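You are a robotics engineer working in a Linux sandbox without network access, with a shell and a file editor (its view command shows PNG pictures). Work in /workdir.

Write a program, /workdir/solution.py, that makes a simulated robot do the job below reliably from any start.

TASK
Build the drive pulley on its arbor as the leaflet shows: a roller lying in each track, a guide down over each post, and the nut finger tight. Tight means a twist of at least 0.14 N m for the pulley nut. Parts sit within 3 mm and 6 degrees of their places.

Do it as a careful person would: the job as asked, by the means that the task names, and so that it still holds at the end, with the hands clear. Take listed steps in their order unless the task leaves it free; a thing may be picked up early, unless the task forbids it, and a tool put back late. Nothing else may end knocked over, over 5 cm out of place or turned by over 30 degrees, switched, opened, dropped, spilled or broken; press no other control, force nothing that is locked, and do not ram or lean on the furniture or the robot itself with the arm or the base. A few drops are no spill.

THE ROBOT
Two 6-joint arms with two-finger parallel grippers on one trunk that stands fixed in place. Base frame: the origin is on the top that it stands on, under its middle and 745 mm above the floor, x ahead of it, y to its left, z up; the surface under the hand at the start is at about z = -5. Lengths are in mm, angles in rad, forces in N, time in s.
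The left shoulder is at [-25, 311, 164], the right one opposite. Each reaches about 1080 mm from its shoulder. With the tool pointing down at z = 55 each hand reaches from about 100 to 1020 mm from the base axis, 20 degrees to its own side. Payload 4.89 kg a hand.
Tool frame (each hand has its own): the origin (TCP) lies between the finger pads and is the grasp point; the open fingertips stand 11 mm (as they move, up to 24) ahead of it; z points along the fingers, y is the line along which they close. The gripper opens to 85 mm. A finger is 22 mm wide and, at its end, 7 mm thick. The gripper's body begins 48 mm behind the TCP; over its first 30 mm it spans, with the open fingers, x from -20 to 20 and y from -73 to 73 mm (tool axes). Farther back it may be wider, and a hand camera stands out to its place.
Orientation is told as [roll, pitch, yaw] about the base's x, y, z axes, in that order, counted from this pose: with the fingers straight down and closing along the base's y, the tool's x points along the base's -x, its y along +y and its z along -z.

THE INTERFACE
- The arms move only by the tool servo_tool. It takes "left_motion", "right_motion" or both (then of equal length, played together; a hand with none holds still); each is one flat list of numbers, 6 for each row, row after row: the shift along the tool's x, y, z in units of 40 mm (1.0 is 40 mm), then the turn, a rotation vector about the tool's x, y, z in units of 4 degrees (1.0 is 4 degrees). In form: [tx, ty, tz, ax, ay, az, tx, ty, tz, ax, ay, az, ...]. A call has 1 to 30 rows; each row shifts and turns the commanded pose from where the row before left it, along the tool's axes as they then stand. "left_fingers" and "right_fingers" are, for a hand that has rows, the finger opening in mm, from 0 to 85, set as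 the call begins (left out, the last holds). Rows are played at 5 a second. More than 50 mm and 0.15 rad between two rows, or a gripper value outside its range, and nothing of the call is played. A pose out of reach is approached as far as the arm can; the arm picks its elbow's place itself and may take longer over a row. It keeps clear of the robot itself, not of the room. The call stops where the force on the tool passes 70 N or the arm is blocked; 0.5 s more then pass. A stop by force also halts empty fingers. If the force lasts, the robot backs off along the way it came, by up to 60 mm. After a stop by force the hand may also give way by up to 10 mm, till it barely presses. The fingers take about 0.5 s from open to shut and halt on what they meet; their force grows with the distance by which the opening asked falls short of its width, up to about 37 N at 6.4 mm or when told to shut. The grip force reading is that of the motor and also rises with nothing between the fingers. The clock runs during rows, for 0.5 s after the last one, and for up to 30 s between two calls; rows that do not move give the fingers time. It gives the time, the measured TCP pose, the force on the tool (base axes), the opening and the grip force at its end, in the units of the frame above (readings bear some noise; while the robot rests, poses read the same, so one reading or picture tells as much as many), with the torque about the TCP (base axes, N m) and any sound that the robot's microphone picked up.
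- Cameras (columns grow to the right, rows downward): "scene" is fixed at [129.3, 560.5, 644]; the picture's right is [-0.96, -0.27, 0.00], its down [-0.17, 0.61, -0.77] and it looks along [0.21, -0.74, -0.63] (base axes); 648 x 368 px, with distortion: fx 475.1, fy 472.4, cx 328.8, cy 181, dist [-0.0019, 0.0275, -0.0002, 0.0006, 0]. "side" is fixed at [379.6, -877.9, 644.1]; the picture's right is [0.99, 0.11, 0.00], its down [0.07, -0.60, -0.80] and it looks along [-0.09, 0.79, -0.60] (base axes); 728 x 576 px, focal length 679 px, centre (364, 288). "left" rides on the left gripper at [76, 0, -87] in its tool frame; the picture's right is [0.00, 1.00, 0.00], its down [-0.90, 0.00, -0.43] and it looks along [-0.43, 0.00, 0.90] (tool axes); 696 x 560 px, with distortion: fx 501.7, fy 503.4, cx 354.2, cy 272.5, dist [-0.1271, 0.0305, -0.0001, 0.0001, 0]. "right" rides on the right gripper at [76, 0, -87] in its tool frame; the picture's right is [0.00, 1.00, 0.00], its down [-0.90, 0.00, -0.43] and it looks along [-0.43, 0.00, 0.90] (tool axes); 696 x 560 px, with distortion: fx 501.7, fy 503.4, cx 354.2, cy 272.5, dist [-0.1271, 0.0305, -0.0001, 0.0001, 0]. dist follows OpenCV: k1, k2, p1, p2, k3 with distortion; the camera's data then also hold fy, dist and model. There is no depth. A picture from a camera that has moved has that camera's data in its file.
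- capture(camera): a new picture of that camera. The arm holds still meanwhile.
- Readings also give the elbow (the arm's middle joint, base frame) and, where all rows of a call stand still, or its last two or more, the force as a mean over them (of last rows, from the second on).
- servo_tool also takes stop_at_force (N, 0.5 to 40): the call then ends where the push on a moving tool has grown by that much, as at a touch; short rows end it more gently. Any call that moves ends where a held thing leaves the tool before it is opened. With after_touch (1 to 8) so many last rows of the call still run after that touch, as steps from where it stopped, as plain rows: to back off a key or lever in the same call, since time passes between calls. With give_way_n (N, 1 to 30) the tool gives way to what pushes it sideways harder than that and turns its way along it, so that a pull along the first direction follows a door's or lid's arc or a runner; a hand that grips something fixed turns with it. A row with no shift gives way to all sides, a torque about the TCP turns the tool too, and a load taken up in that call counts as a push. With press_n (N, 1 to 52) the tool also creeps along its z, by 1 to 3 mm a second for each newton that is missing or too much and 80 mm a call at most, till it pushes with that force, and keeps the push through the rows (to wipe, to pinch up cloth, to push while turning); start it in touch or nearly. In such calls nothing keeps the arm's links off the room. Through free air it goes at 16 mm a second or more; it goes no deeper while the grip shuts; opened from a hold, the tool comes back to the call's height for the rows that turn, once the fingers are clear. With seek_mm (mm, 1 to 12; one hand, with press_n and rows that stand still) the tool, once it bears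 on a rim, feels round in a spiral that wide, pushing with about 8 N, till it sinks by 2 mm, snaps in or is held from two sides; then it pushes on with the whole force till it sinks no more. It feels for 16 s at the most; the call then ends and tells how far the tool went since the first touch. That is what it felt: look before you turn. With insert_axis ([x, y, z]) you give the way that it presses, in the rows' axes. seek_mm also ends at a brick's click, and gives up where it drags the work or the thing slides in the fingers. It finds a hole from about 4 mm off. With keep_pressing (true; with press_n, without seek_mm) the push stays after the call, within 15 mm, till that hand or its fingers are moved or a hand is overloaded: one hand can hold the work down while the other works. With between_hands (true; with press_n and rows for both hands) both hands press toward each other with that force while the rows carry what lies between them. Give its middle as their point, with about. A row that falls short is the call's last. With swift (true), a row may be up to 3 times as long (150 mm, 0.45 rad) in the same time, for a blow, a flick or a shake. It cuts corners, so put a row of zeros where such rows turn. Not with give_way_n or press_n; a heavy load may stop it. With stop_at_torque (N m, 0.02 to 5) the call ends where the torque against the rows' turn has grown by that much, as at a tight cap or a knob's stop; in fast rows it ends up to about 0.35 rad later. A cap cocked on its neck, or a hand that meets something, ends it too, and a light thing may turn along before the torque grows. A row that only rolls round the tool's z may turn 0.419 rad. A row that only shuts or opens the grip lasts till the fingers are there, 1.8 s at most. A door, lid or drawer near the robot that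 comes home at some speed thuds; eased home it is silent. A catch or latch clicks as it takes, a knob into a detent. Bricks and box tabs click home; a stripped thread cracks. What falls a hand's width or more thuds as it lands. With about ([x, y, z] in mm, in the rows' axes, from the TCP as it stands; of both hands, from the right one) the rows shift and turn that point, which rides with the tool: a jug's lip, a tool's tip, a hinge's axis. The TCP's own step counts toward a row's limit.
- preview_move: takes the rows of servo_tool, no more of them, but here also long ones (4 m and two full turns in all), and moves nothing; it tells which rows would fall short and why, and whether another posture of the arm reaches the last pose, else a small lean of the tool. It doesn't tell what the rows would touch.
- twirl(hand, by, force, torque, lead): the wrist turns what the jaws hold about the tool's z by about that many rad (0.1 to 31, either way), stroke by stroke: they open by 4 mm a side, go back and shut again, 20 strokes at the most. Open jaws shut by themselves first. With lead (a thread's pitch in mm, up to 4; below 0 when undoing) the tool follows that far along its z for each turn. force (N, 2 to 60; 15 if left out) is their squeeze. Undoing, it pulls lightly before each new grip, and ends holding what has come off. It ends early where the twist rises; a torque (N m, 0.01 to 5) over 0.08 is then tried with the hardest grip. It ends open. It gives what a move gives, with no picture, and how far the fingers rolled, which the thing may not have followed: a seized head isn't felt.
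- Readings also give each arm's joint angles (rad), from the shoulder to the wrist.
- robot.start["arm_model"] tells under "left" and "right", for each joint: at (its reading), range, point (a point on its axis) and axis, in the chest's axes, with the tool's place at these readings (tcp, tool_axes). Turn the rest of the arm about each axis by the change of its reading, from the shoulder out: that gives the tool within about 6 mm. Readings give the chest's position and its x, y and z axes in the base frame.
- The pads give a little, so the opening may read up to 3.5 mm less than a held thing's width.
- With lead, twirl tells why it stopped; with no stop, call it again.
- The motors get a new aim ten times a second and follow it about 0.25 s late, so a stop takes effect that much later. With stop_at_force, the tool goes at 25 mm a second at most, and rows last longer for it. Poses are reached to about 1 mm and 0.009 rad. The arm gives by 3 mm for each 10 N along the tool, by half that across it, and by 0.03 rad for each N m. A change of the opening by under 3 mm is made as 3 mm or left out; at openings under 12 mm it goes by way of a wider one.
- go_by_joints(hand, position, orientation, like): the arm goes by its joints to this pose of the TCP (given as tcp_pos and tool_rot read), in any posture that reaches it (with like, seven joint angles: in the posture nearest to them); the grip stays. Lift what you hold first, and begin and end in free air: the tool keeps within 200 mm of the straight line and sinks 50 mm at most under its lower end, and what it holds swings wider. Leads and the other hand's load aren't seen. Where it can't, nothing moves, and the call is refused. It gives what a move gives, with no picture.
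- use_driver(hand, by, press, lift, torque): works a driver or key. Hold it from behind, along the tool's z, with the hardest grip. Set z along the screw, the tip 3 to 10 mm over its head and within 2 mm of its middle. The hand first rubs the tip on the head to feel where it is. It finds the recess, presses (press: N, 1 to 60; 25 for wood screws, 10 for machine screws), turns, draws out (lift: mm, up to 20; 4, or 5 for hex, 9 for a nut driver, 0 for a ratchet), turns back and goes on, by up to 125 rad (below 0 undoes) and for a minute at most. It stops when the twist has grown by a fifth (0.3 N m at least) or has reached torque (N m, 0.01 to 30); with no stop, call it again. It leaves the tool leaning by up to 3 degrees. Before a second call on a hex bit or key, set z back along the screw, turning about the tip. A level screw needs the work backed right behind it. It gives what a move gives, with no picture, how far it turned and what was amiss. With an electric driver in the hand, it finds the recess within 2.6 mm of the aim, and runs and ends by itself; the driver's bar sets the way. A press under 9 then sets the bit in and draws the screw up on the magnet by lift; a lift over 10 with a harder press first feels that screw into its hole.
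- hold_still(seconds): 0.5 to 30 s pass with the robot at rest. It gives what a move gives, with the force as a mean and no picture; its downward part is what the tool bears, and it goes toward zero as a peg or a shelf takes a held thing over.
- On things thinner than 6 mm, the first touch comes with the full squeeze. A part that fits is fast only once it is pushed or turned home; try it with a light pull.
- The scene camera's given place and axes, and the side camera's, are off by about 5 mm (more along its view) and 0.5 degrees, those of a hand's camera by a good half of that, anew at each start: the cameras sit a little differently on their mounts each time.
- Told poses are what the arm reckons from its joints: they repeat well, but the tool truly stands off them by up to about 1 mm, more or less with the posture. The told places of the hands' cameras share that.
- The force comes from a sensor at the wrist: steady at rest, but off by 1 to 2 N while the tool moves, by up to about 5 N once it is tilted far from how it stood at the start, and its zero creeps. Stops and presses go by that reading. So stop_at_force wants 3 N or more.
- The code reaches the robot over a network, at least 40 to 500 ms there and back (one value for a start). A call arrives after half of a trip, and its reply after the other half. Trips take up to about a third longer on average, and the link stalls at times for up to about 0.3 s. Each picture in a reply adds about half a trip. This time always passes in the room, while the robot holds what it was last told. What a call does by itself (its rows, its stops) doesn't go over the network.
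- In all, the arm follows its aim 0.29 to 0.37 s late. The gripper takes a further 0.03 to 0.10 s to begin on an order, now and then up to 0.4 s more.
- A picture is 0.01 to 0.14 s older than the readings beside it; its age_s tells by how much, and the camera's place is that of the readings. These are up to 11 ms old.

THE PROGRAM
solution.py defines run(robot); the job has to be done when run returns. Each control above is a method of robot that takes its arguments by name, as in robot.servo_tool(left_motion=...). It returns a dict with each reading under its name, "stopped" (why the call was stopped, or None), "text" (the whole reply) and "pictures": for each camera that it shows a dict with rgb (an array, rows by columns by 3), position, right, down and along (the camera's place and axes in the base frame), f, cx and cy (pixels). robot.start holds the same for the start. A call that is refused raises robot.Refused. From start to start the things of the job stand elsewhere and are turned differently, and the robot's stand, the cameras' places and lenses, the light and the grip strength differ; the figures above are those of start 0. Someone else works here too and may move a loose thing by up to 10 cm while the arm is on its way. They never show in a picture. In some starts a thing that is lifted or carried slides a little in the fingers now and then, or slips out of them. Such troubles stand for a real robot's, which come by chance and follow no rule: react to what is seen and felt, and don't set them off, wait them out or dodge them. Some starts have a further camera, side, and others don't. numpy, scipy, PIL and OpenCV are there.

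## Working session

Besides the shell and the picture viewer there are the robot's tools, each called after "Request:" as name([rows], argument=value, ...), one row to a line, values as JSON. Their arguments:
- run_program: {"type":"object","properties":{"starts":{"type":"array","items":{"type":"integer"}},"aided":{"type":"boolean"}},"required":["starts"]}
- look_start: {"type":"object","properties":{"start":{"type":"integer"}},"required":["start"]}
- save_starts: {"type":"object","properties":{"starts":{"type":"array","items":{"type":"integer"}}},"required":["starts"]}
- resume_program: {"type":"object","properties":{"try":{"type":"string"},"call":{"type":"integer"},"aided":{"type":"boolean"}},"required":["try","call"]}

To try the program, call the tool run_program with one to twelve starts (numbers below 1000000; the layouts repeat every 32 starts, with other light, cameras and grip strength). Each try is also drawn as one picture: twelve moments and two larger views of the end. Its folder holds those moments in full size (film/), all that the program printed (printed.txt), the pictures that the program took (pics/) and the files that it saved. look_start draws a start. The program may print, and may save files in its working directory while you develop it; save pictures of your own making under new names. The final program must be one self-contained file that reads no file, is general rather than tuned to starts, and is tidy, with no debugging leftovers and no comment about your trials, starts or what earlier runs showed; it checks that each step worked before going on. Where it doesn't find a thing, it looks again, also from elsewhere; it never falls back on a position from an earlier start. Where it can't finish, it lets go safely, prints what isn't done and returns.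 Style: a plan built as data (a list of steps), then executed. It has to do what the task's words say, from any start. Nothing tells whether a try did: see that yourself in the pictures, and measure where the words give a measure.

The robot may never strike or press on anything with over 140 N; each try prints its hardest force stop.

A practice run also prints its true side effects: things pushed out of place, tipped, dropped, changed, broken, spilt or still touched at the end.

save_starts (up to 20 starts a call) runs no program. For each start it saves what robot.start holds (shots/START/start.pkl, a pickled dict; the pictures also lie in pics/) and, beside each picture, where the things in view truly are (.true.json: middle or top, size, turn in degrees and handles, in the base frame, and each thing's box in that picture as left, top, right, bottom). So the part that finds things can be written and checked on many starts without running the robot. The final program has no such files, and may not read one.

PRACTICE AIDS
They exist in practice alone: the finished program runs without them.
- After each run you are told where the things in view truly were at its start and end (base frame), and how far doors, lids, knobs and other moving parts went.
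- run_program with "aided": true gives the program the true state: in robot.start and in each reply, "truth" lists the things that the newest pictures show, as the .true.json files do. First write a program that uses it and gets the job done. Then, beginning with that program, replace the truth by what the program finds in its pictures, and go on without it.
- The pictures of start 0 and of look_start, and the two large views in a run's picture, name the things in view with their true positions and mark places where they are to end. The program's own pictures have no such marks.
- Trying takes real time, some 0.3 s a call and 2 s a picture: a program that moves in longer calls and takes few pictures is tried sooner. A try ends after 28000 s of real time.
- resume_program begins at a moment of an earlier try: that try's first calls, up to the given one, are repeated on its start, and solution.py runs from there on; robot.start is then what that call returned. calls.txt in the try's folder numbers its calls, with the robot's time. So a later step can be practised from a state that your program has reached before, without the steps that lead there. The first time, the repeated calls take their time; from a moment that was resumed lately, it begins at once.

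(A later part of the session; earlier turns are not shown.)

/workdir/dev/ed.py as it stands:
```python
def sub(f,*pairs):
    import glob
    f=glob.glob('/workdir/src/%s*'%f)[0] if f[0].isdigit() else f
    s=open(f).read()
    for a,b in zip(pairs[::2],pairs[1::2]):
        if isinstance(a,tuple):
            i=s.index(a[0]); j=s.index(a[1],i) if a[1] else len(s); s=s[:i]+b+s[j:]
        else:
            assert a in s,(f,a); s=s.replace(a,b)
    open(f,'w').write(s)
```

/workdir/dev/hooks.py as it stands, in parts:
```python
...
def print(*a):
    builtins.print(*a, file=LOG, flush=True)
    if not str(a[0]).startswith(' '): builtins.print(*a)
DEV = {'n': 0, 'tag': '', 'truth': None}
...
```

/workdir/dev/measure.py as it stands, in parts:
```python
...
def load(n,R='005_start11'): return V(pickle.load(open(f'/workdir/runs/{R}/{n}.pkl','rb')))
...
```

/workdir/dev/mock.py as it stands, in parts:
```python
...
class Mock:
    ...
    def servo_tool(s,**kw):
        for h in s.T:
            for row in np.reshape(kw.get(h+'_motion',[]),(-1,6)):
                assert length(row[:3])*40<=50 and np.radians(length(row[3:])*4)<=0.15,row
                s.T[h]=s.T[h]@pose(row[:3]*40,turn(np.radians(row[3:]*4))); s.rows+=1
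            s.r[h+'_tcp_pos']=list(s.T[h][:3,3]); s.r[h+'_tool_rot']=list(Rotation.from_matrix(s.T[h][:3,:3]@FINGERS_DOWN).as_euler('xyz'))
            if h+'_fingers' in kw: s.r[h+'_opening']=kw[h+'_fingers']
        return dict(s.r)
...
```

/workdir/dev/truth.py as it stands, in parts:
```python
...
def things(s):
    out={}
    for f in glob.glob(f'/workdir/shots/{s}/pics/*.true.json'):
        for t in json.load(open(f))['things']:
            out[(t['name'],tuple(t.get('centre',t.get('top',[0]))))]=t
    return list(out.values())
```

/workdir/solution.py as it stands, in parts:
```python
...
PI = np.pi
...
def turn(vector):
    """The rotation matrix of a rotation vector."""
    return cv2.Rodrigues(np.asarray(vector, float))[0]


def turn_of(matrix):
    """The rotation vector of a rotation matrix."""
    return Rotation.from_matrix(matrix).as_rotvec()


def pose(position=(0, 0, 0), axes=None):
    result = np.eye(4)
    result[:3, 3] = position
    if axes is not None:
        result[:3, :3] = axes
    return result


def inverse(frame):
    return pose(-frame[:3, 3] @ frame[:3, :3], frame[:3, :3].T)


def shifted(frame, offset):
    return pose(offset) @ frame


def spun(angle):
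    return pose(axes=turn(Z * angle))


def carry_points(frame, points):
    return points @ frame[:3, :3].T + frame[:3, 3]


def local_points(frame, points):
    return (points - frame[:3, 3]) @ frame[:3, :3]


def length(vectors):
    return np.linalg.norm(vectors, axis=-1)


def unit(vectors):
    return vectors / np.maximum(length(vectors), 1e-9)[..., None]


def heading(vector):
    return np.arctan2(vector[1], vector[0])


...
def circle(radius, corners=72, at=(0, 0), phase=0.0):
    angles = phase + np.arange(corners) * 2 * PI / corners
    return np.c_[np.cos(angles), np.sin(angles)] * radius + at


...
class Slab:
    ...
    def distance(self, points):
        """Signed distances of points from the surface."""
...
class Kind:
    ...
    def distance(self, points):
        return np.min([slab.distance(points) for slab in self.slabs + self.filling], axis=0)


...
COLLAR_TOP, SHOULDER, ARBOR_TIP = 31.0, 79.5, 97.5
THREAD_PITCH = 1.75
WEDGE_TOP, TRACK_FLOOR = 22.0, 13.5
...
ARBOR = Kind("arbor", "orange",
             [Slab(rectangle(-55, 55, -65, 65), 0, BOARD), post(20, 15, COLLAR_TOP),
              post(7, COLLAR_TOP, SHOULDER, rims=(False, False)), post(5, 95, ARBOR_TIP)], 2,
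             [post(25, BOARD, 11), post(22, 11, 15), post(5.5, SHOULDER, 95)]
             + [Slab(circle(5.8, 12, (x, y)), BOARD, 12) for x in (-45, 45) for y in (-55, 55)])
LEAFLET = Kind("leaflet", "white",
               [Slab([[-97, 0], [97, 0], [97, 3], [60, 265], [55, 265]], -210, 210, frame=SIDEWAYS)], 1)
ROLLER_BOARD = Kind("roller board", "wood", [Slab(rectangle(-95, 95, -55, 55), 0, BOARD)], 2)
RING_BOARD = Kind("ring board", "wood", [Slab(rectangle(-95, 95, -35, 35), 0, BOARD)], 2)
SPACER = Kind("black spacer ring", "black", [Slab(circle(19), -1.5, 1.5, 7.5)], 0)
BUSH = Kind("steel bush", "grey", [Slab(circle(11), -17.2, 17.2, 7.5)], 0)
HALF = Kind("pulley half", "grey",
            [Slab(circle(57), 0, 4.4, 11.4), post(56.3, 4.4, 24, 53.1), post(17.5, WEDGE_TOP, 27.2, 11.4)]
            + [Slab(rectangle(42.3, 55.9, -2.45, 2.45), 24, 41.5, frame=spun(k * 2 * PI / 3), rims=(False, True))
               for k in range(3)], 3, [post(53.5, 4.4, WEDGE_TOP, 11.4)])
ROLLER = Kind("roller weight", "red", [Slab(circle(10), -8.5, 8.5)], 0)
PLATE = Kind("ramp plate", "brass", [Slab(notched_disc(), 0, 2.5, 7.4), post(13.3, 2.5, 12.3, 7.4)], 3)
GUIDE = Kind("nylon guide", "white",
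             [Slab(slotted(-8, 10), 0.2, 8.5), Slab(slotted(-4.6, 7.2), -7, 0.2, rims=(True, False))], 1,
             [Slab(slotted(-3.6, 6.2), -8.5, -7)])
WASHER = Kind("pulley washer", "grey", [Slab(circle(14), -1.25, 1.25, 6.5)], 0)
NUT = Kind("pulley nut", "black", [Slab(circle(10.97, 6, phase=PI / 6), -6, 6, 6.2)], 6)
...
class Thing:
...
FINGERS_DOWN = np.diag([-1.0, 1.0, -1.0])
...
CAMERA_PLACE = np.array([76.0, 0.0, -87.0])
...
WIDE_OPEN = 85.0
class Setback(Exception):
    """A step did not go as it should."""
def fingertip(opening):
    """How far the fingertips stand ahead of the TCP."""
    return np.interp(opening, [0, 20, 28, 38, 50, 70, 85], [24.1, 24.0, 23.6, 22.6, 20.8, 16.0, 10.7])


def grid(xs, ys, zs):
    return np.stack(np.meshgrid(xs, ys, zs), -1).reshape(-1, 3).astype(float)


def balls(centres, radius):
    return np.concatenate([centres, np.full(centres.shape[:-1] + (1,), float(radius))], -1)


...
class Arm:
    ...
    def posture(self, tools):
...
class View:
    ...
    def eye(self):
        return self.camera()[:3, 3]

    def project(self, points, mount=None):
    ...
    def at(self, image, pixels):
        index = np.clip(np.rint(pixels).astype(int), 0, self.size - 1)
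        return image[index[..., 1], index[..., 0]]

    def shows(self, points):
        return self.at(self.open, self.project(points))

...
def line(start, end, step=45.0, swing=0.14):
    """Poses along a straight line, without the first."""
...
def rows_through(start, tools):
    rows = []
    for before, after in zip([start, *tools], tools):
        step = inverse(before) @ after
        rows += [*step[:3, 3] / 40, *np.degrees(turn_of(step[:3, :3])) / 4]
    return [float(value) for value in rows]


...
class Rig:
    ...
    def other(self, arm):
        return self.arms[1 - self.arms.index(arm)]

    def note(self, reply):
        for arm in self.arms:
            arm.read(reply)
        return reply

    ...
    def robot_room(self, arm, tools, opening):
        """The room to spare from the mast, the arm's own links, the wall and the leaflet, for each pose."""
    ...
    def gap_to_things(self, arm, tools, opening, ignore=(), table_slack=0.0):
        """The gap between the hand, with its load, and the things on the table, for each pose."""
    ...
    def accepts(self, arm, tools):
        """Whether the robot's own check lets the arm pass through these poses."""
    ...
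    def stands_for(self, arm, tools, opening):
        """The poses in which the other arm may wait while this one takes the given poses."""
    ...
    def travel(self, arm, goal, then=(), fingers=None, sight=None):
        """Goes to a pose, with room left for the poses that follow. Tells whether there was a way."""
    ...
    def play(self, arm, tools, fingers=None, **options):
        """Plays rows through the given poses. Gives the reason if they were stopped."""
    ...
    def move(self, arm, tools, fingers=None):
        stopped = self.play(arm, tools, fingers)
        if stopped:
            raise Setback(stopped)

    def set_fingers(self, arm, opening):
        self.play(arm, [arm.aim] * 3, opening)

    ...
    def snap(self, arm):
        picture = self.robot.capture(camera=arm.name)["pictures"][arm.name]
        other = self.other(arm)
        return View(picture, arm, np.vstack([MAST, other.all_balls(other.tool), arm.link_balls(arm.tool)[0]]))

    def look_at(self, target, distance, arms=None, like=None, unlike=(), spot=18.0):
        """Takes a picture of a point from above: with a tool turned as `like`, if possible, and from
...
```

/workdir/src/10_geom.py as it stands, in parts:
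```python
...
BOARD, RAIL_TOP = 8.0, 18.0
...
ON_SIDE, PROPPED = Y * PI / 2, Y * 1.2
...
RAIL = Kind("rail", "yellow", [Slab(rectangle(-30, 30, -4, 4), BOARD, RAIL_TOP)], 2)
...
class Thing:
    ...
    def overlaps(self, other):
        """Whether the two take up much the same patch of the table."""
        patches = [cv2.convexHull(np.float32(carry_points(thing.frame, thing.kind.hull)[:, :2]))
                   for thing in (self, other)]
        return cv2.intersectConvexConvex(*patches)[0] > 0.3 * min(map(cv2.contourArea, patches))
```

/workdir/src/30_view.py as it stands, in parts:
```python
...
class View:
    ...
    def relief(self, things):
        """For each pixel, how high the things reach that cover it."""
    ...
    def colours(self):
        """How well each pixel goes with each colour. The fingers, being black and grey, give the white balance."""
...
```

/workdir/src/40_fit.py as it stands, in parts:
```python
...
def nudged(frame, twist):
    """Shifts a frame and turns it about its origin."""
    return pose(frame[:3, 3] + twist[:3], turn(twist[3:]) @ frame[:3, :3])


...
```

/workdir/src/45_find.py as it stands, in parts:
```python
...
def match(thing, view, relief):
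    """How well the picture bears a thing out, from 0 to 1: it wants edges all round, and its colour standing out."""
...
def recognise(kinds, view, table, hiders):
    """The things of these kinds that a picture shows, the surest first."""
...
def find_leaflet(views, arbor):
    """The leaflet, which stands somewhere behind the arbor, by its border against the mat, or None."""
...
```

View /workdir/view/a.png

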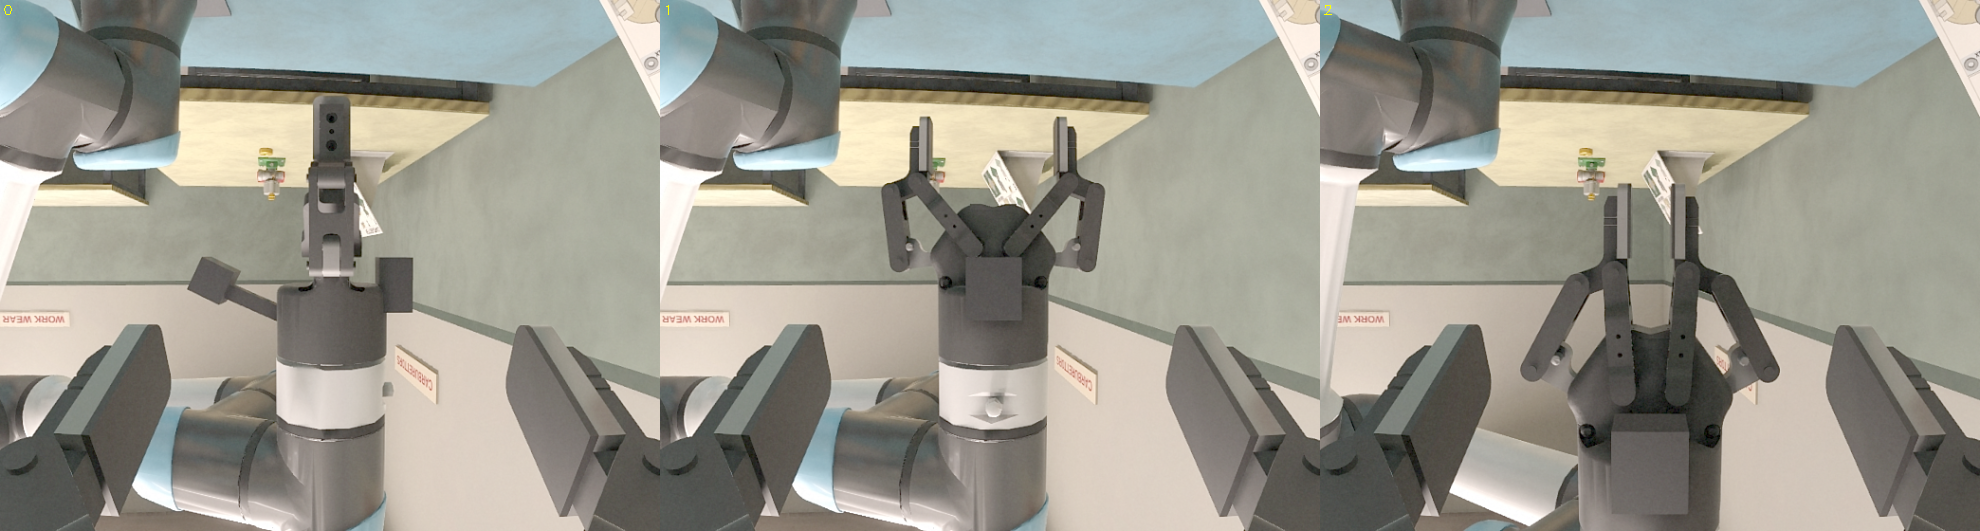

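```bash
cd /workdir/dev && python - <<'E'
from ed import sub
sub('20',"""                        balls(grid(across[::2], [0, 6.5, 13], [-8, -14, -21, -29, -37]), 0),
""","""                        balls(grid(across[::2], [0, 6.8], [-8, -14, -21, -29, -37]), 0),
                        balls(grid([-5, 0, 5], [13.5], [-8, -14, -21, -29, -37]), 0),
""","""        self.load = None            # the held Thing, with its frame in the tool's
""","""        self.load = None            # the held Thing, with its frame in the tool's
""","    @staticmethod\n    def _axes","""    @property
    def held(self):
        \"\"\"Its load, where that is now.\"\"\"
        return Thing(self.load.kind, self.tool @ self.load.frame)

    @staticmethod
    def _axes""")
sub('50',"ignore=(), table_slack=0.0):","ignore=()):"," + table_slack","")
E
cat > ../src/60_bench.py <<'E'


# ---------------------------------------------------------------- keeping track of the table

FAR, NEAR = 470.0, 250.0
FIXTURES = (ARBOR, LEAFLET, RING_BOARD, ROLLER_BOARD, RAIL)
LARGE_PARTS, SMALL_PARTS = (HALF, PLATE), (SPACER, BUSH, ROLLER, GUIDE, WASHER, NUT)
FIRST_LOOKS = [(320, -60), (300, -280), (300, 200), (520, -150), (520, 150)]                   # in the base frame
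OVERVIEW = [(0, 0), (130, -300), (-150, -280), (-200, 0), (-150, 280), (130, 300), (170, 0)]    # in the arbor's frame
CALIBRATION = [(-1.5, 0.0, 235), (-0.5, -0.3, 235), (0.0, 0.44, 420), (0.5, 0.75, 235), (1.5, 0.0, 235)]
WALL_BEHIND_ARBOR = 500.0


class Bench(Rig):
    """Finds out, and keeps track of, what lies where."""

    def one(self, kind):
        """The surest thing of a kind; the one on the arbor, if there is one."""
        return max((thing for thing in self.things if thing.kind is kind), default=None,
                   key=lambda thing: thing.fitted + thing.score)

    def loose(self, *kinds):
        return [thing for thing in self.things if thing.kind in kinds and not thing.fitted]

    def neighbours(self, thing):
        return [other for other in self.things if other is not thing and other.kind is not LEAFLET
                and length(other.place - thing.place) < other.kind.radius + thing.kind.radius + 40]

    def beside_arbor(self, x, y):
        return carry_points(self.one(ARBOR).frame, np.array([x, y, 0.0]))

    def find_arbor(self):
        views = [self.snap(arm) for arm in self.arms]
        if max(view.colours["mat"][view.open].mean() for view in views) < 0.03:
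            raise Setback("neither hand is over the work table")
        for arm in self.arms:
            self.move(arm, line(arm.aim, shifted(arm.aim, Z * max(3, 400 - arm.aim[2, 3]))))
        for x, y in FIRST_LOOKS:
            view = self.look_at(np.array([x, y, self.table]), FAR)
            for arbor in recognise([ARBOR], view, self.table, []) if view else []:
                around = view.project(carry_points(arbor.frame, np.c_[circle(95), np.zeros(48)]))
                if arbor.score > 0.5 and view.at(view.colours["mat"], around).mean() > 0.35:
                    arbor.frame = arbor.frame @ spun(PI * (arbor.frame[0, 0] < 0))
                    self.things.append(arbor)
                    return
        raise Setback("the arbor was not found")

    def find_surroundings(self):
        arbor, views = self.one(ARBOR), []
        self.wall = arbor.frame[:3, 0], arbor.frame[:3, 0] @ arbor.place + WALL_BEHIND_ARBOR
        for y in (-170, 170, 0, -330, 330):
            views += filter(None, [self.look_at(self.beside_arbor(200, y), FAR)])
            leaflet = find_leaflet(views, arbor) if len(views) > 1 else None
            if leaflet:
                self.things.append(leaflet)
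                self.unseen_up_to = 50.0
                return
        raise Setback("the leaflet's stand was not found, so the hands cannot keep clear of it")

    def calibrate(self):
        """Measures the arbor and the mounts of the hand cameras together, from several sides."""
        arbor = self.one(ARBOR)
        for arm in (self.other(self.active), self.active):
            facing = heading(arbor.place - arm.base)
            views = [self.look_at(arbor.place + 25 * Z, distance, [arm], turn(Z * (facing + yaw)) @ FINGERS_DOWN
                                  @ turn(Y * tilt)) for yaw, tilt, distance in CALIBRATION]
            views = list(filter(None, views))
            if len(views) < 4:
                continue
            measured = arbor
            for reach in (7, 3, 1):
                measured = fit(measured, views, UPRIGHT, reach, arm=arm)
            if np.median([match(measured, view, view.relief([])) for view in views]) < 0.4:
                continue
            if not self.calibrated:
                arbor.frame, self.table = measured.frame, measured.place[2]
            self.calibrated[arm] = measured.place - arbor.place
        if not self.calibrated:
            raise Setback("the hand cameras could not be calibrated on the arbor")

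    def survey(self):
        views = [self.look_at(self.beside_arbor(x, y), FAR) for x, y in OVERVIEW]
        views, standing = list(filter(None, views)), list(self.things)
        boards = [board for view in views for board in recognise((RING_BOARD, ROLLER_BOARD), view, self.table, standing)]
        for board in sorted(boards, key=lambda board: -board.score):
            if board.score > 0.5 and not self.one(board.kind):
                self.things.append(board)
        for view in views:
            self.study(view)
        self.unseen_up_to = 0.0

    def study(self, view):
        """Brings what is known of the loose parts up to date with a picture. Gives those that it shows."""
        shown = []
        for kinds in (LARGE_PARTS, SMALL_PARTS):
            known = self.loose(*kinds)
            hiders = [thing for thing in self.things if thing not in self.loose(*kinds, *SMALL_PARTS, RAIL)]
            seen = recognise(kinds, view, self.table, hiders)
            for old in known:
                rivals = [new for new in seen if new.overlaps(old)]
                if self.in_plain_sight(old, view) or any(new.score > old.score for new in rivals):
                    self.things.remove(old)
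                else:
                    seen = [new for new in seen if new not in rivals]
            self.things += seen
            shown += seen
        return shown

    def in_plain_sight(self, thing, view):
        if length(thing.place - view.eye) > 1.3 * NEAR:
            return False
        hull = carry_points(thing.frame, thing.kind.hull)
        free = view.open & (view.relief(self.neighbours(thing)) < thing.top + 3)
        return view.at(free, view.project(hull)).mean() > 0.75

    def seek(self, kind):
        """Yields loose things of a kind, each with a close picture of it, looking ever farther afield."""
        places = [self.beside_arbor(x, y) for x, y, _ in
                  sorted(grid(np.arange(-340, 341, 170), np.arange(-500, 501, 200), [0]), key=length)]
        looks = [(self.beside_arbor(x, y), FAR) for x, y in OVERVIEW] + [(place, 1.2 * NEAR) for place in places]
        eyes, examined = [], []
        while True:
            fresh = [thing for thing in self.loose(kind) if sum(length(thing.place - at) < 12 for at in examined) < 2]
            if fresh:
                place = max(fresh, key=self.handiness).place
                examined.append(place)
                view = self.look_at(place, NEAR, unlike=eyes[-1:], spot=min(kind.radius + 4, 40))
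            elif looks:
                place, view = None, self.look_at(*looks.pop(0))
            else:
                return
            if view:
                eyes.append(view.eye)
                for thing in self.study(view):
                    if thing.kind is kind and place is not None and length(thing.place - place) < 25:
                        yield thing, view

    def handiness(self, thing):
        """Sure finds come first, and those that lie where the work is to be done."""
        return thing.score + 0.3 * (length((thing.place - self.one(ARBOR).place)[:2]) < 85)
E
cat > ../src/70_hands.py <<'E'


# ---------------------------------------------------------------- picking and placing

@dataclass
class Grip:
    """How the fingers take a kind of part, in its own frame."""
    closings: list       # (direction, width) in which it is held to be fitted
    tips: float          # how far the fingertips then stay above its origin
    others: list = field(default_factory=list)    # further closings, good for moving it on the table
    reversible: bool = True


def around(count, width, phase=0.0):
    return [(np.r_[way, 0], width) for way in circle(1, count, phase=phase)]


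GRIPS = {
    SPACER: Grip(around(24, 38), -3.2),
    BUSH: Grip(around(24, 22), 0.0),
    HALF: Grip(around(12, 35), WEDGE_TOP + 0.3, reversible=False),
    ROLLER: Grip([(Z, 17), (-Z, 17)], 0.8, around(24, 20)),
    PLATE: Grip(around(12, 26.6), 4.2, reversible=False),
    GUIDE: Grip(around(2, 20, PI / 2), 2.0, around(2, 16), reversible=False),
    WASHER: Grip(around(24, 28), -4.0),
    NUT: Grip(around(6, 19), -2.8, around(6, 21, PI / 6)),
}
HOVER = 50.0
TOUCH = 5.0


@dataclass
class Grasp:
    arm: Arm
    frame: np.ndarray    # of the tool, in the thing's frame
    width: float
    cost: float
    down: np.ndarray = None    # the side on which the thing is to be set down; None if it can be fitted as held
    opening: float = WIDE_OPEN


def pinch(closing, approach, width, tips):
    """The tool's frame with its fingertips so far short of the origin."""
    return pose(-approach * (tips + fingertip(width)), np.array([np.cross(closing, approach), closing, approach]).T)


def backed_off(tool, distance):
    return shifted(tool, -distance * tool[:3, 2])


def tilted_approaches(thing, closing, tilts):
    """Directions across a closing, in the thing's frame, tilted from the steepest."""
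    down = -thing.frame[2, :3]
    if abs(down @ closing) > 0.72:
        return []
    return [turn(closing * tilt) @ unit(down - closing * (down @ closing)) for tilt in tilts]


def slant(thing, direction):
    """The angle between straight down and a direction in the thing's frame."""
    return np.arccos(np.clip(-thing.frame[2, :3] @ direction, -1, 1))


def fitting_grasps(arm, thing):
    """The grasps in which a part can go onto the arbor."""
    grip = GRIPS[thing.kind]
    for closing, width in grip.closings:
        if thing.kind is ROLLER:
            approaches = tilted_approaches(thing, closing, np.arange(-3, 4) * 0.25)
        else:
            approaches = [-Z, Z][:1 + grip.reversible]
        for approach in approaches:
            if slant(thing, approach) < 0.85:
                yield Grasp(arm, pinch(closing, approach, width, grip.tips), width, 4 * slant(thing, approach))


def shifting_grasps(arm, thing):
    """The grasps in which a part can be set down on a free spot, turned nearer to the way it is fitted."""
    grip = GRIPS[thing.kind]
    for closing, width in grip.closings + grip.others:
        for approach in tilted_approaches(thing, closing, (-0.95, -0.8, -0.65, -0.4, -0.2, 0, 0.2, 0.4, 0.65, 0.8, 0.95)):
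            if thing.kind is ROLLER:
                sides = [(unit(approach * [1, 1, 0]), 0)] if abs(approach[2]) < 0.95 else []
            else:
                sides = [(-Z, 0), (Z, 0)][:1 + grip.reversible]
            if thing.kind is GUIDE:
                sides += [(side, 12) for side, _ in around(4, 0)]
            for down, still_to_do in sides + [(unit(np.cross(closing, np.cross(closing, thing.frame[2, :3]))), 24)]:
                last_tilt = np.arccos(np.clip(down @ approach, -1, 1))
                if last_tilt > 1.0 or abs(down @ closing) > 0.1:
                    continue
                cost = (12 + still_to_do + 3 * slant(thing, approach) ** 2 + 3 * last_tilt ** 2
                        + 10 * abs(thing.frame[2, :3] @ closing))
                for tips in (-4.5, -1.0, 2.5) if thing.kind.topples else (grip.tips,):
                    yield Grasp(arm, pinch(closing, approach, width, tips), width, cost + 0.4 * tips, down)


def standing_on(kind, down, place):
    """A frame in which a thing stands at a place with a direction of its own pointing down."""
    axes = Rotation.align_vectors([-Z], [down])[0].as_matrix()
    return pose(place - Z * (kind.hull @ axes[2]).min(), axes)


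class Hands(Bench):
    """Takes parts up and sets them down."""

    def grasps(self, thing):
        """Yields the grasps for which there is room, the best first."""
        grasps = [grasp for arm in self.calibrated for sort in (fitting_grasps, shifting_grasps)
                  for grasp in sort(arm, thing)]
        for grasp in grasps:
            arm, tool = grasp.arm, thing.frame @ grasp.frame
            grasp.cost += 0.25 * abs(arm.posture(tool)[5] - arm.posture(arm.aim)[5]) + 1.0 * (arm is not self.active)
        grasps.sort(key=lambda grasp: grasp.cost)
        ready = []
        for grasp in grasps:
            while ready and ready[0].cost < grasp.cost:
                yield ready.pop(0)
            if self.size_up(grasp, thing):
                ready = sorted(ready + [grasp], key=lambda grasp: grasp.cost)
        yield from ready

    def size_up(self, grasp, thing):
        """Tells whether there is room for a grasp; chooses its opening, and adds to its cost where it is tight."""
        arm, tool = grasp.arm, self.grasp_pose(grasp, thing)
        way = np.array([backed_off(tool, back) for back in (0, 3, 7, 12, 20, 32, HOVER)])
        room = self.robot_room(arm, way[[0, -1]], grasp.width + 14).min()
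        if room < 0:
            return False
        if grasp.down is not None:
            last = standing_on(thing.kind, grasp.down, Z * self.table) @ grasp.frame
            if self.gap_to_things(arm, last[None], grasp.width, ignore=self.things) < 0.7:
                return False
        lifted = np.array([shifted(step, Z * max(0.0, 3 - self.gap_to_things(arm, way[:1], grasp.width, self.things)[0]))
                           for step in way])
        choices = []
        for spare in (14, 9, 5):
            if self.gap_to_things(arm, way, grasp.width + spare, ignore=[thing]).min() > 0.2:
                gap = self.gap_to_things(arm, lifted, grasp.width + spare, ignore=[thing]).min()
                choices.append((min(gap, 2.8, spare / 2 - 1) + 0.02 * spare, spare))
        if not choices or self.gap_to_things(arm, way[:1], grasp.width, ignore=[thing]) < 0.1:
            return False
        ease, spare = max(choices)
        sight = np.linspace(thing.place, carry_points(way[-1], CAMERA_PLACE), 30)[2:]
        hidden = any(other.distance(sight).min() < 8 for other in self.neighbours(thing))
        grasp.opening = grasp.width + spare
        grasp.cost += 1.5 * (3.1 - ease) + 0.1 * max(0.0, 15 - room) + 2 * hidden
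        return bool(self.stands_for(arm, way[[0, -1]], grasp.opening))

    def grasp_pose(self, grasp, thing):
        """The tool's pose for a grasp; the fingertips stop short of whatever a flat ring lies on."""
        tool = thing.frame @ grasp.frame
        if self.lies_flat(thing):
            return backed_off(tool, thing.foot + 0.4 - tool[2, 3] + fingertip(grasp.width))
        return tool

    def lies_flat(self, thing):
        return thing.kind in (SPACER, WASHER) and thing.foot < self.table + RAIL_TOP - 4

    def settled(self, thing):
        """The thing, stood square if it nearly is."""
        up = thing.frame[2, :3]
        squares = [X, Y, Z, -X, -Y, -Z] + ([unit(up * [1, 1, 0])] if thing.kind.folds == 0 else [])
        square = max(squares, key=lambda way: way @ up)
        if square @ up > np.cos(0.1):
            thing.frame = thing.frame @ pose(axes=turn(np.cross(square, up)))
        return thing

    def note_rail(self, ring):
        board = self.one(RING_BOARD)
        if board and board.distance(ring.place) < 15 and all(rail.distance(ring.place) > 8 for rail in self.loose(RAIL)):
            self.things.append(Thing(RAIL, pose([*ring.place[:2], self.table], board.frame[:3, :3])))

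    def reach_for(self, thing, views):
        """Hovers over a thing and measures it from there. Gives the grasp, or None if there is none."""
        if thing.kind in (SPACER, WASHER) and not self.lies_flat(thing):
            self.note_rail(thing)
        for _ in range(3):
            self.settled(thing)
            for grasp in itertools.islice(self.grasps(thing), 40):
                tool = self.grasp_pose(grasp, thing)
                if self.travel(grasp.arm, backed_off(tool, HOVER), [tool], grasp.opening):
                    break
            else:
                return None
            view, others = self.snap(grasp.arm), self.neighbours(thing)
            views = views + [view]
            found = fit(fit(thing, views, UPRIGHT, 5, others), views, ANYHOW, 1.5, others)
            if match(found, view, view.relief(others)) < 0.8 * LEAST_MATCH:
                raise Setback(f"the {thing.kind.name} is no longer as it was seen")
            thing.frame = fit(self.settled(found), views, UPRIGHT, 1, others).frame
            if self.size_up(grasp, thing) and self.accepts(grasp.arm, [self.grasp_pose(grasp, thing)]):
                return grasp
        return None

    def take(self, thing, grasp):
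        arm, tool = grasp.arm, self.grasp_pose(grasp, thing)
        above = backed_off(tool, 30)
        self.move(arm, line(arm.aim, above, 12) + [above], grasp.opening)
        if thing.kind is HALF or self.lies_flat(thing):
            tool = self.feel_for_depth(arm, tool, grasp.width)
        elif self.advance(arm, tool) > 1.5:
            self.withdraw(arm)
            raise Setback(f"the fingers met something on their way to the {thing.kind.name}")
        self.set_fingers(arm, grasp.width - 7)
        if not -4.5 < arm.opening - grasp.width < 1.5:
            self.let_go(arm, grasp.opening)
            raise Setback(f"the fingers missed the {thing.kind.name}")
        self.things.remove(thing)
        arm.load = Thing(thing.kind, pose(local_points(arm.tool, thing.place) * [1, 0, 1], grasp.frame[:3, :3].T))
        if thing.kind is ROLLER and grasp.down is None:
            arm.load.frame[:3, :3] = np.array([Z, X, Y]).T
        self.grip_width = arm.opening
        self.snap(arm)
        self.move(arm, line(arm.aim, shifted(arm.aim, 30 * Z), 10))
        self.check_hold(arm)

    def feel_for_depth(self, arm, tool, width):
        """Sets the fingertips on what lies below the grasp, and lifts them so that they just clear it when shut."""
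        if self.advance(arm, backed_off(tool, -4.5)) > 8:
            self.withdraw(arm)
            raise Setback("the fingers met something too early")
        tool = backed_off(arm.aim, fingertip(width) - fingertip(arm.opening) + 0.3)
        self.move(arm, [backed_off(tool, 3), tool, tool])
        return tool

    def advance(self, arm, goal, force=TOUCH, slowly=6.0):
        """Goes straight to a pose, slowly at the end, unless something is felt. Gives the distance left."""
        way = goal[:3, 3] - arm.aim[:3, 3]
        near = shifted(goal, -unit(way) * min(slowly, length(way)))
        self.play(arm, line(arm.aim, near, 5) + line(near, goal, 1.2) + [goal], stop_at_force=force)
        return unit(way) @ (goal[:3, 3] - arm.tool[:3, 3])

    def withdraw(self, arm, distance=HOVER):
        goal = backed_off(arm.aim, distance)
        self.move(arm, [backed_off(arm.aim, 4)] + line(backed_off(arm.aim, 4), goal, 14) + [goal])

    def let_go(self, arm, opening, distance=HOVER):
        arm.load = None
        self.set_fingers(arm, opening)
        self.withdraw(arm, distance)

    def check_hold(self, arm):
        if arm.opening < self.grip_width - 2.5:
            raise Setback(f"the {arm.load.kind.name} slipped out of the fingers")

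    def measure_hold(self, arm):
        """Measures how the load sits in the fingers. Gives the picture."""
        self.check_hold(arm)
        view = self.snap(arm)
        freedoms = np.diag([3, 0.5, 0.02, 0.001, 0.001, 0.1]) @ np.kron(np.eye(2), arm.tool[:3, :3].T)
        held = fit(arm.held, [view], freedoms, 2)
        arm.load.frame = inverse(arm.tool) @ held.frame
        return view

    def free_spots(self, kind, near):
        spots = np.array([self.beside_arbor(x, y) for x, y, _ in grid(range(-120, 150, 30), range(-330, 331, 30), [0])])
        room = np.min([thing.distance(spots + 5 * Z) for thing in self.things] + [length(spots) - 150]
                      + [length((spots - arm.base)[:, :2]) - 200 for arm in self.arms], axis=0) - kind.radius
        return [spots[k] for k in np.argsort(0.05 * length(spots - near) - np.minimum(room, 70))[:12] if room[k] > 15]

    def set_down(self, arm, down):
        """Sets the load down on a free spot of the table, on the side given."""
        kind, opening = arm.load.kind, self.grip_width + 12
        for spot in self.free_spots(kind, arm.held.place):
            rests = [nudged(standing_on(kind, down, spot), np.r_[0, 0, 0, Z * k * PI / 8]) for k in range(16)]
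            rest = self.carry(arm, rests, 25.0, opening)
            if rest is not None:
                self.measure_hold(arm)
                tool = rest @ inverse(arm.load.frame)
                self.move(arm, line(arm.aim, shifted(tool, 15 * Z)))
                self.advance(arm, shifted(tool, -2 * Z), 4.0)
                self.things.append(Thing(kind, arm.held.frame, 1.0))
                self.let_go(arm, opening)
                return
        raise Setback(f"there is no free spot for the {kind.name}")

    def carry(self, arm, frames, height, opening, ignore=()):
        """Brings the load to a height above the handiest of some frames, and gives that, or None."""
        tools = np.array(frames) @ inverse(arm.load.frame)
        raised = pose(Z * height) @ tools
        room = np.minimum(self.robot_room(arm, tools, opening), self.robot_room(arm, raised, opening))
        gaps = self.gap_to_things(arm, pose(8 * Z) @ tools, opening, ignore)
        spins = arm.posture(tools)[:, 5]
        cost = 0.3 * abs(spins - arm.posture(arm.aim)[5]) + 0.4 * abs(spins) - 0.05 * np.clip(room, 0, 30)
        for k in np.argsort(cost):
            if room[k] > 0 and gaps[k] > 6 and self.travel(arm, raised[k], [tools[k]]):
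                return frames[k]
        return None
E
cat > ../src/80_job.py <<'E'


# ---------------------------------------------------------------- the job

@dataclass
class Seat:
    """Where a part belongs."""
    kind: Kind
    host: Kind           # what it is lined up with
    frame: np.ndarray    # in the host's frame
    turns: int           # how many ways round the upright it may sit
    narrows: tuple = ()  # the heights above the table at which its underside meets a close fit
    torque: float = 0.0


class Builder(Hands):
    """Puts the pulley together."""

    def seat_frame(self, seat):
        frame = self.one(seat.host).frame @ seat.frame
        if not seat.frame[:2, 3].any():
            frame[:2, 3] = self.one(ARBOR).place[:2]
        return frame

    def fetch(self, kind):
        """Takes up a part the way it is to be fitted, if need be after shifting it. Gives the arm."""
        for _ in range(4):
            for thing, view in self.seek(kind):
                grasp = self.reach_for(thing, [view])
                if grasp:
                    break
            else:
                raise Setback(f"no {kind.name} was found within reach")
            self.take(thing, grasp)
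            if grasp.down is None:
                return grasp.arm
            self.set_down(grasp.arm, grasp.down)
        raise Setback(f"the {kind.name} could not be brought the right way up")

    def measure_stack(self, view, load=()):
        stack = [thing for thing in self.things if thing.fitted or thing.kind is ARBOR]
        for thing in stack:
            if thing.kind in (ARBOR, HALF, PLATE):
                others = self.neighbours(thing) + list(load)
                thing.frame = fit(thing, [view], ON_LEVEL * 0.1, 1.5, others).frame

    def mount(self, seat):
        arm = self.fetch(seat.kind)
        stack = [thing for thing in self.things if thing.fitted or thing.kind is ARBOR]
        ways = [np.r_[0, 0, 0, Z * k * 2 * PI / seat.turns] for k in range(seat.turns)]
        frames = [nudged(self.seat_frame(seat), way) for way in ways]
        foot = Thing(seat.kind, frames[0]).foot - self.table
        chosen = self.carry(arm, frames, ARBOR_TIP + 16 - foot, self.grip_width + 8, stack)
        if chosen is None:
            raise Setback(f"there is no way to bring the {seat.kind.name} to its seat")
        way = next(way for way, frame in zip(ways, frames) if frame is chosen)
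        view = self.measure_hold(arm)
        self.measure_stack(view, [arm.held])
        goal = nudged(self.seat_frame(seat), way) @ inverse(arm.load.frame)
        self.lower(arm, goal, [height - foot for height in seat.narrows], seat)
        part = Thing(seat.kind, nudged(self.seat_frame(seat), way), fitted=True)
        self.things.append(part)
        self.let_go(arm, self.grip_width + (6 if seat.kind is ROLLER else 10), ARBOR_TIP + 20 - foot)
        self.snap(arm)

    def lower(self, arm, goal, stages, seat):
        start = shifted(goal, Z * (stages[0] + 6))
        self.move(arm, line(arm.aim, pose([*goal[:2, 3], arm.aim[2, 3] - 3], goal[:3, :3])))
        self.move(arm, line(arm.aim, start, 10) + [start])
        for height in [stage - 3 for stage in stages if stage > 5] + [-1.0] * (not seat.torque):
            target = shifted(goal, Z * height)
            if self.advance(arm, target) > 2.0 and not seat.torque:
                self.play(arm, [arm.aim] * 3, press_n=10, seek_mm=3)
                arm.aim = pose(arm.tool[:3, 3], goal[:3, :3])
                goal = pose([*arm.tool[:2, 3], goal[2, 3]], goal[:3, :3])
        if seat.torque:
            for _ in range(3):
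                reply = self.note(self.robot.twirl(hand=arm.name, by=30, torque=seat.torque, lead=THREAD_PITCH))
                arm.aim = arm.tool
                if reply["stopped"]:
                    break


def on_half(angle, radius, height, axes=None):
    return spun(angle) @ pose([radius, 0, height], axes)


SHAFT = (ARBOR_TIP, SHOULDER)
PLAN = [
    ("find the arbor", Builder.find_arbor),
    ("find the leaflet's stand", Builder.find_surroundings),
    ("calibrate the hand cameras", Builder.calibrate),
    ("look the table over", Builder.survey),
    ("put the spacer ring on the arbor", Builder.mount, Seat(SPACER, ARBOR, pose(32.5 * Z), 24, SHAFT)),
    ("put the bush on the spacer ring", Builder.mount, Seat(BUSH, ARBOR, pose(51.2 * Z), 24, SHAFT)),
    ("put the pulley half over the bush", Builder.mount, Seat(HALF, ARBOR, pose(34 * Z), 24, (ARBOR_TIP, 68.5))),
    *[(f"lay a roller in track {k + 1}", Builder.mount,
       Seat(ROLLER, HALF, on_half((k + 0.5) * PI / 3, 28.2, 23.5, turn(Z * PI / 2) @ turn(ON_SIDE)), 2, (77, 56)))
      for k in range(6)],
    ("put the ramp plate on", Builder.mount, Seat(PLATE, HALF, pose(34.5 * Z), 3, SHAFT)),
    *[(f"push a guide down over post {k + 1}", Builder.mount,
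       Seat(GUIDE, HALF, on_half(k * 2 * PI / 3, 41.7, 36.8), 1, (77, 71))) for k in range(3)],
    ("put the washer on", Builder.mount, Seat(WASHER, ARBOR, pose(82 * Z), 24, (ARBOR_TIP,))),
    ("screw the nut finger tight", Builder.mount, Seat(NUT, ARBOR, pose(89.2 * Z), 24, (ARBOR_TIP,), 0.25)),
]


def run(robot):
    builder = Builder(robot)
    for number, (words, action, *arguments) in enumerate(PLAN):
        try:
            action(builder, *arguments)
        except Setback as setback:
            print(f"Could not {words}: {setback}.")
            return
    print("The pulley is built.")
E
python - <<'E'
from ed import sub
sub('50',"        self.parked = set()\n","        self.parked = set()\n        self.calibrated = {}\n","for arm in arms or self.arms:","for arm in arms or self.calibrated or self.arms:")
E
cat >> hooks.py <<'E'
def rv(F): return np.degrees(turn_of(F[:3,:3])).round(1)
def wrap(cls, name, after=None, before=None):
    f = getattr(cls, name)
    def g(self, *a, **k):
        old = DEV['tag']; DEV['tag'] = name; t = time.process_time(); b = before(self, *a, **k) if before else None
        try: r = f(self, *a, **k)
        except Setback as e:
            if not hasattr(e, 'told'): e.told = 1; print('! #%d v%d %s: %s' % (self.robot.calls, DEV['n'], name, str(e)[:90]))
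            raise
        finally: DEV['tag'] = old
        print(' >', name, 'cpu %.1f' % (time.process_time() - t), *(after(self, r, b, *a, **k) if after else ()))
        return r
    setattr(cls, name, g)
    for i, s in enumerate(PLAN):
        if s[1] is f: PLAN[i] = (s[0], g, *s[2:])
def tl(ts): return ['%s%s%.2f' % (t.kind.name.split()[-1 if t.kind not in (ROLLER, SPACER) else -2], t.place.round().astype(int), t.score) for t in ts]
wrap(Bench, 'find_arbor'); wrap(Bench, 'find_surroundings')
wrap(Bench, 'calibrate', lambda s, r, b: [s.one(ARBOR).place, {a.name: a.mount * [1, 1, 1, 57, 57, 57] for a in s.calibrated}, s.calibrated])
wrap(Bench, 'survey', lambda s, r, b: tl(s.things))
wrap(Bench, 'study', lambda s, r, b, v: tl(r))
wrap(Hands, 'reach_for', lambda s, r, b, t, v: [t.kind.name, t.place, 'moved', t.place - b[:3, 3], rv(t.frame @ inverse(b)), 'foot %.1f' % (t.foot - s.table), r and (r.arm.name, round(r.cost, 1), r.opening, r.down)], lambda s, t, v: t.frame.copy())
wrap(Hands, 'take'); wrap(Hands, 'set_down')
wrap(Hands, 'measure_hold', lambda s, r, b, a: [a.load.place - b[:3, 3], rv(a.load.frame @ inverse(b))], lambda s, a: a.load.frame.copy())
wrap(Builder, 'measure_stack', lambda s, r, b, *a: ['%s %s %s' % (t.kind.name, t.place - F[:3, 3], rv(t.frame @ inverse(F))[2]) for t, F in b if t.frame is not F], lambda s, *a: [(t, t.frame) for t in s.things])
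wrap(Builder, 'lower', lambda s, r, b, arm, goal, *a: ['off goal', arm.tool[:3, 3] - goal[:3, 3]])
wrap(Builder, 'mount', lambda s, r, b, seat: [seat.kind.name, '=' * 30])
_run = run
def run(robot):
    t = time.process_time()
    try: _run(robot)
    except Exception: print('CRASH', traceback.format_exc()[-700:])
    print('cpu %.0f views %d calls %d' % (time.process_time() - t, DEV['n'], DEV['rig'].robot.calls))
E
cat > build.sh <<'E'
cd /workdir; cat src/*.py dev/hooks.py > solution.py; python -c "import solution"; rm -rf __pycache__
E
sh build.sh
```

```text
(no output)
```

Request:
run_program(starts=[2], aided=true)

```text
start 2: the program ran to its end; ended at 167 s after 102 calls; force stops 0; side effects: none; picture: runs/010_start2/film.png
truly, at the start (base frame, mm): black spacer ring middle [449.0, -179.0, 18.0], turned -82.0 degrees; steel bush middle [405.0, -288.0, 16.0], turned -146.0 degrees; pulley half middle [185.0, 49.0, 20.0], turned -1.0 degrees; ramp plate middle [422.0, 116.0, 5.0], turned -83.0 degrees; pulley washer middle [456.0, -228.0, 18.0], turned -82.0 degrees; roller weight middle [274.0, -64.0, 9.0], turned -70.0 degrees; roller weight middle [539.0, -103.0, 9.0], turned 21.0 degrees; roller weight middle [225.0, -64.0, 9.0], turned 4.0 degrees; roller weight middle [163.0, -65.0, 9.0], turned 126.0 degrees; roller weight middle [463.0, -84.0, 9.0], turned 71.0 degrees; roller weight middle [164.0, -225.0, 9.0], turned -90.0 degrees; nylon guide middle [522.0, 92.0, 7.0], turned 74.0 degrees; nylon guide middle [330.0, 42.0, 7.0], turned -158.0 degrees; nylon guide middle [418.0, -446.0, 7.0], turned -166.0 degrees; pulley nut middle [296.0, 201.0, 5.0], turned 136.0 degrees; leaflet middle [691.0, 22.0, 132.0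], turned -78.0 degrees
truly, at the end (base frame, mm): black spacer ring middle [368.0, -57.0, 30.0], turned 163.0 degrees; steel bush middle [405.0, -288.0, 16.0], turned -146.0 degrees; pulley half middle [185.0, 49.0, 20.0], turned -1.0 degrees; ramp plate middle [422.0, 116.0, 5.0], turned -83.0 degrees; pulley washer middle [456.0, -228.0, 18.0], turned -82.0 degrees; roller weight middle [274.0, -64.0, 9.0], turned -70.0 degrees; roller weight middle [539.0, -103.0, 9.0], turned 21.0 degrees; roller weight middle [225.0, -64.0, 9.0], turned 4.0 degrees; roller weight middle [163.0, -65.0, 9.0], turned 126.0 degrees; roller weight middle [463.0, -84.0, 9.0], turned 71.0 degrees; roller weight middle [164.0, -225.0, 9.0], turned -90.0 degrees; nylon guide middle [522.0, 92.0, 7.0], turned 74.0 degrees; nylon guide middle [330.0, 42.0, 7.0], turned -158.0 degrees; nylon guide middle [418.0, -446.0, 7.0], turned -166.0 degrees; pulley nut middle [296.0, 201.0, 5.0], turned 136.0 degrees; ring board middle [457.0, -238.0, 8.0], turned -82.0 degrees
! #102 v27 mount: the arm fell short
Could not put the bush on the spacer ring: the arm fell short.
cpu 29 views 27 calls 102
```

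```bash
cd /workdir && grep -v "^  #.*servo_tool.*85.0}" runs/010_start2/log.txt | grep -v '> study' | tail -n +8 | cut -c1-420; tail -5 runs/010_start2/log.txt; tail -4 runs/010_start2/calls.txt | cut -c1-300
```

```text
  view 4 right find_surroundings eye [ 588. -205.  466.]
  view 5 right find_surroundings eye [547. 132. 466.]
 > find_surroundings cpu 0.7
  #17 servo_tool right 25  [322.7, -725.6, 352.0] F [-0.3, 0.0, -0.6] o 85.2 t 24.0  
  view 6 left calibrate eye [448.  19. 229.]
  view 7 left calibrate eye [369. 100. 193.]
  view 8 left calibrate eye [368. -60. 442.]
  view 9 left calibrate eye [ 409. -101.  250.]
  view 10 left calibrate eye [ 287. -140.  228.]
  #35 servo_tool left 24  [321.0, 726.1, 350.0] F [0.5, -0.3, 0.1] o 85.2 t 52.3  
  view 11 right calibrate eye [288.  22. 230.]
  view 12 right calibrate eye [ 255. -170.  195.]
  view 13 right calibrate eye [368. -57. 443.]
  view 14 right calibrate eye [368.   2. 251.]
  view 15 right calibrate eye [ 448. -135.  230.]
 > calibrate cpu 1.7 [367.32 -56.78  -1.58] {'left': array([ 0.04, -0.63,  2.29, -0.16, -0.16, -0.13]), 'right': array([ 1.66,  0.31, -1.47, -0.06,  0.24,  0.01])} {<<run_path>.Arm object at 0x7f994a0a9950>: array([0., 0., 0.]), <<run_path>.Arm object at 0x7f994a07a660>: array([ 0.16,  0.24, -0.33])}
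  view 16 right survey eye [368. -57. 470.]
  view 17 right survey eye [ 532. -340.  471.]
  view 18 right survey eye [ 251. -352.  470.]
  view 19 right survey eye [169. -82. 470.]
  #64 servo_tool left 7  [142.5, 814.0, 350.1] F [0.6, 0.0, 0.1] o 85.2 t 87.8  
  view 20 right survey eye [185. 202. 469.]
  #68 preview left hand would fall short row 1, 2, 3, 4, 5, 6, 7, 8, 9, 10 (row 1: the arm would meet the other arm; short by 15.0 mm and 0.035 rad; no clear posture reaches the last pose fro
  #70 servo_tool left 7  [-94.3, 792.5, 349.9] F [0.5, 0.0, -0.3] o 85.2 t 93.7  
  view 21 right survey eye [462. 256. 469.]
  view 22 right survey eye [536. -37. 470.]
 > survey cpu 23.3 arbor[367 -57  -2]0.92 leaflet[690  18  -4]0.00 board[ 457 -237   -1]0.97 board[ 325 -254   -2]0.95 plate[421 117  -1]0.88 roller[222 -63   7]0.78 roller[ 538 -103    8]0.70 washer[ 455 -226   14]0.95 guide[ 417 -445    7]0.72 bush[ 405 -288   15]0.87 spacer[ 451 -176   14]0.80 half[185  51  -2]0.65 roller[ 162 -226    7]0.79 nut[296 202   4]0.77 roller[162 -65   8]0.70 roller[272 -65   8]0.81 roll
  view 23 right mount eye [ 451. -177.  266.]
  #81 servo_tool right 8 {'right_fingers': 52.0} [450.0, -178.5, 85.0] F [-0.5, -0.1, -0.4] o 51.9 t 128.8  
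  view 24 right reach_for eye [ 514. -219.  174.]
 > reach_for cpu 0.5 black spacer ring [ 448.38 -178.14   18.1 ] moved [0.06 0.23 3.02] [ 0.  -0.   2.8] foot 18.2 ('right', np.float64(0.3), 52, None)
  #84 servo_tool right 3 {'right_fingers': 52.0} [449.3, -178.3, 67.7] F [-0.2, -0.5, -0.2] o 51.9 t 130.9  
  #85 servo_tool right 11 {'stop_at_force': 5.0} [450.1, -178.2, 37.6] F [-0.4, -0.4, -0.4] o 51.9 t 134.0  
  #86 servo_tool right 3 {'right_fingers': 31.0} [450.1, -178.2, 37.6] F [-0.4, -0.3, -0.2] o 37.5 t 136.3  
  view 25 right take eye [ 517. -215.  126.]
  #88 servo_tool right 3  [449.8, -178.5, 67.7] F [-0.3, 0.1, -1.3] o 37.5 t 138.0  
 > take cpu 0.0
  #90 servo_tool right 18  [367.3, -57.8, 132.8] F [0.1, -0.1, -0.6] o 37.5 t 142.8  
  view 26 right measure_hold eye [ 306. -103.  221.]
 > measure_hold cpu 0.0 [ 0.2  -0.05  0.  ] [0.  0.  0.5]
 > measure_stack cpu 0.0 arbor [-0.11 -0.22  0.  ] -0.0
  #92 servo_tool right 1  [367.5, -57.8, 130.4] F [-0.1, 0.1, -0.7] o 37.5 t 144.2  
  #93 servo_tool right 2  [367.6, -57.8, 123.5] F [-0.3, 0.0, -0.6] o 37.5 t 145.4  
  #94 servo_tool right 7 {'stop_at_force': 5.0} [367.7, -57.9, 114.1] F [-0.3, 0.0, -0.4] o 37.5 t 147.7  
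  #95 servo_tool right 9 {'stop_at_force': 5.0} [367.5, -57.7, 97.0] F [-1.1, 0.6, 1.9] o 37.5 t 150.3  
  #96 servo_tool right 15 {'stop_at_force': 5.0} [367.2, -57.6, 51.5] F [-0.6, -0.2, 0.3] o 37.5 t 154.2 stopped in row 15 (right hand): the force on the tool changed by as much as was asked; the commanded pose now  
  #97 servo_tool right 3 {'press_n': 10, 'seek_mm': 3} [366.1, -57.5, 51.3] F [0.1, 1.1, 1.0] o 37.5 t 159.5 stopped in row 3 (right hand): it sank and bears again, or is held from two sides; the commanded pose is now t {'the right tool went since the first touch': [-1.2, -0.1, 0.0]}
 > lower cpu 0.0 off goal [0.03 0.31 0.88]
  #98 servo_tool right 3 {'right_fingers': 47.5} [366.1, -57.5, 51.3] F [-0.3, 0.2, 0.4] o 47.7 t 161.2  
  #99 servo_tool right 8  [364.5, -58.2, 138.2] F [-0.5, -0.2, -0.7] o 47.7 t 163.6  
  view 27 right mount eye [ 301. -103.  225.]
 > mount cpu 2.9 black spacer ring ==============================
! #102 v27 mount: the arm fell short
Could not put the bush on the spacer ring: the arm fell short.
cpu 29 views 27 calls 102
 > mount cpu 2.9 black spacer ring ==============================
  #102 servo_tool right 9 {'right_fingers': 85.0} [430.5, -289.5, 153.2] F [0.8, 1.0, 0.9] o 85.2 t 166.8  
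! #102 v27 mount: the arm fell short
Could not put the bush on the spacer ring: the arm fell short.
cpu 29 views 27 calls 102
99 163.6 s servo_tool
100 163.8 s capture
101 164.1 s preview_move
102 166.8 s servo_tool
```

```bash
cd /workdir/dev && cat > e3.py <<'E'
def run(robot):
    g=Builder(robot); a=g.arms[0]
    def go(tools,**k):
        r=g.note(robot.servo_tool(right_motion=rows_through(a.aim,tools),**k)); a.aim=tools[-1]
        print(a.aim[:3,3],'err',a.tool[:3,3]-a.aim[:3,3],(1000*turn_of((a.tool@inverse(a.aim))[:3,:3])).round(),r['stopped'] or '')
    T=lambda x,y,z,w=0:pose([x,y,z],turn(Z*w)@FINGERS_DOWN)
    go([a.aim]*2)
    for t in (T(380,-300,200),T(380,-300,200,1.5),T(380,-300,200,-1),T(380,-200,150,-1)): go(line(a.aim,t)+[t])
    go([a.aim]*3)
    for t in (T(380.5,-200,147,-1),T(380.5,-200,130,-1),T(380,-200.5,127,-1),T(380,-200.5,110,-1),T(380,-200.5,150,-1),T(380,-200.5,147,-1.01),T(380,-200.5,144,-1.03),T(380,-200.5,141,-1.02),T(385,-200,141,-1.02),T(380,-200,141,-1.02),T(380,-205,141,-1.02),T(380,-200,141,-1.02),T(380,-200,131,-1.02)): go(line(a.aim,t,10)+[t])
    for z in(125,119,113): t=T(380,-200,z,-1.02); go(line(a.aim,t,1.2)+[t],stop_at_force=5)
E
cd ..; cat src/*.py dev/hooks.py dev/e3.py > solution.py
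```

```text
(no output)
```

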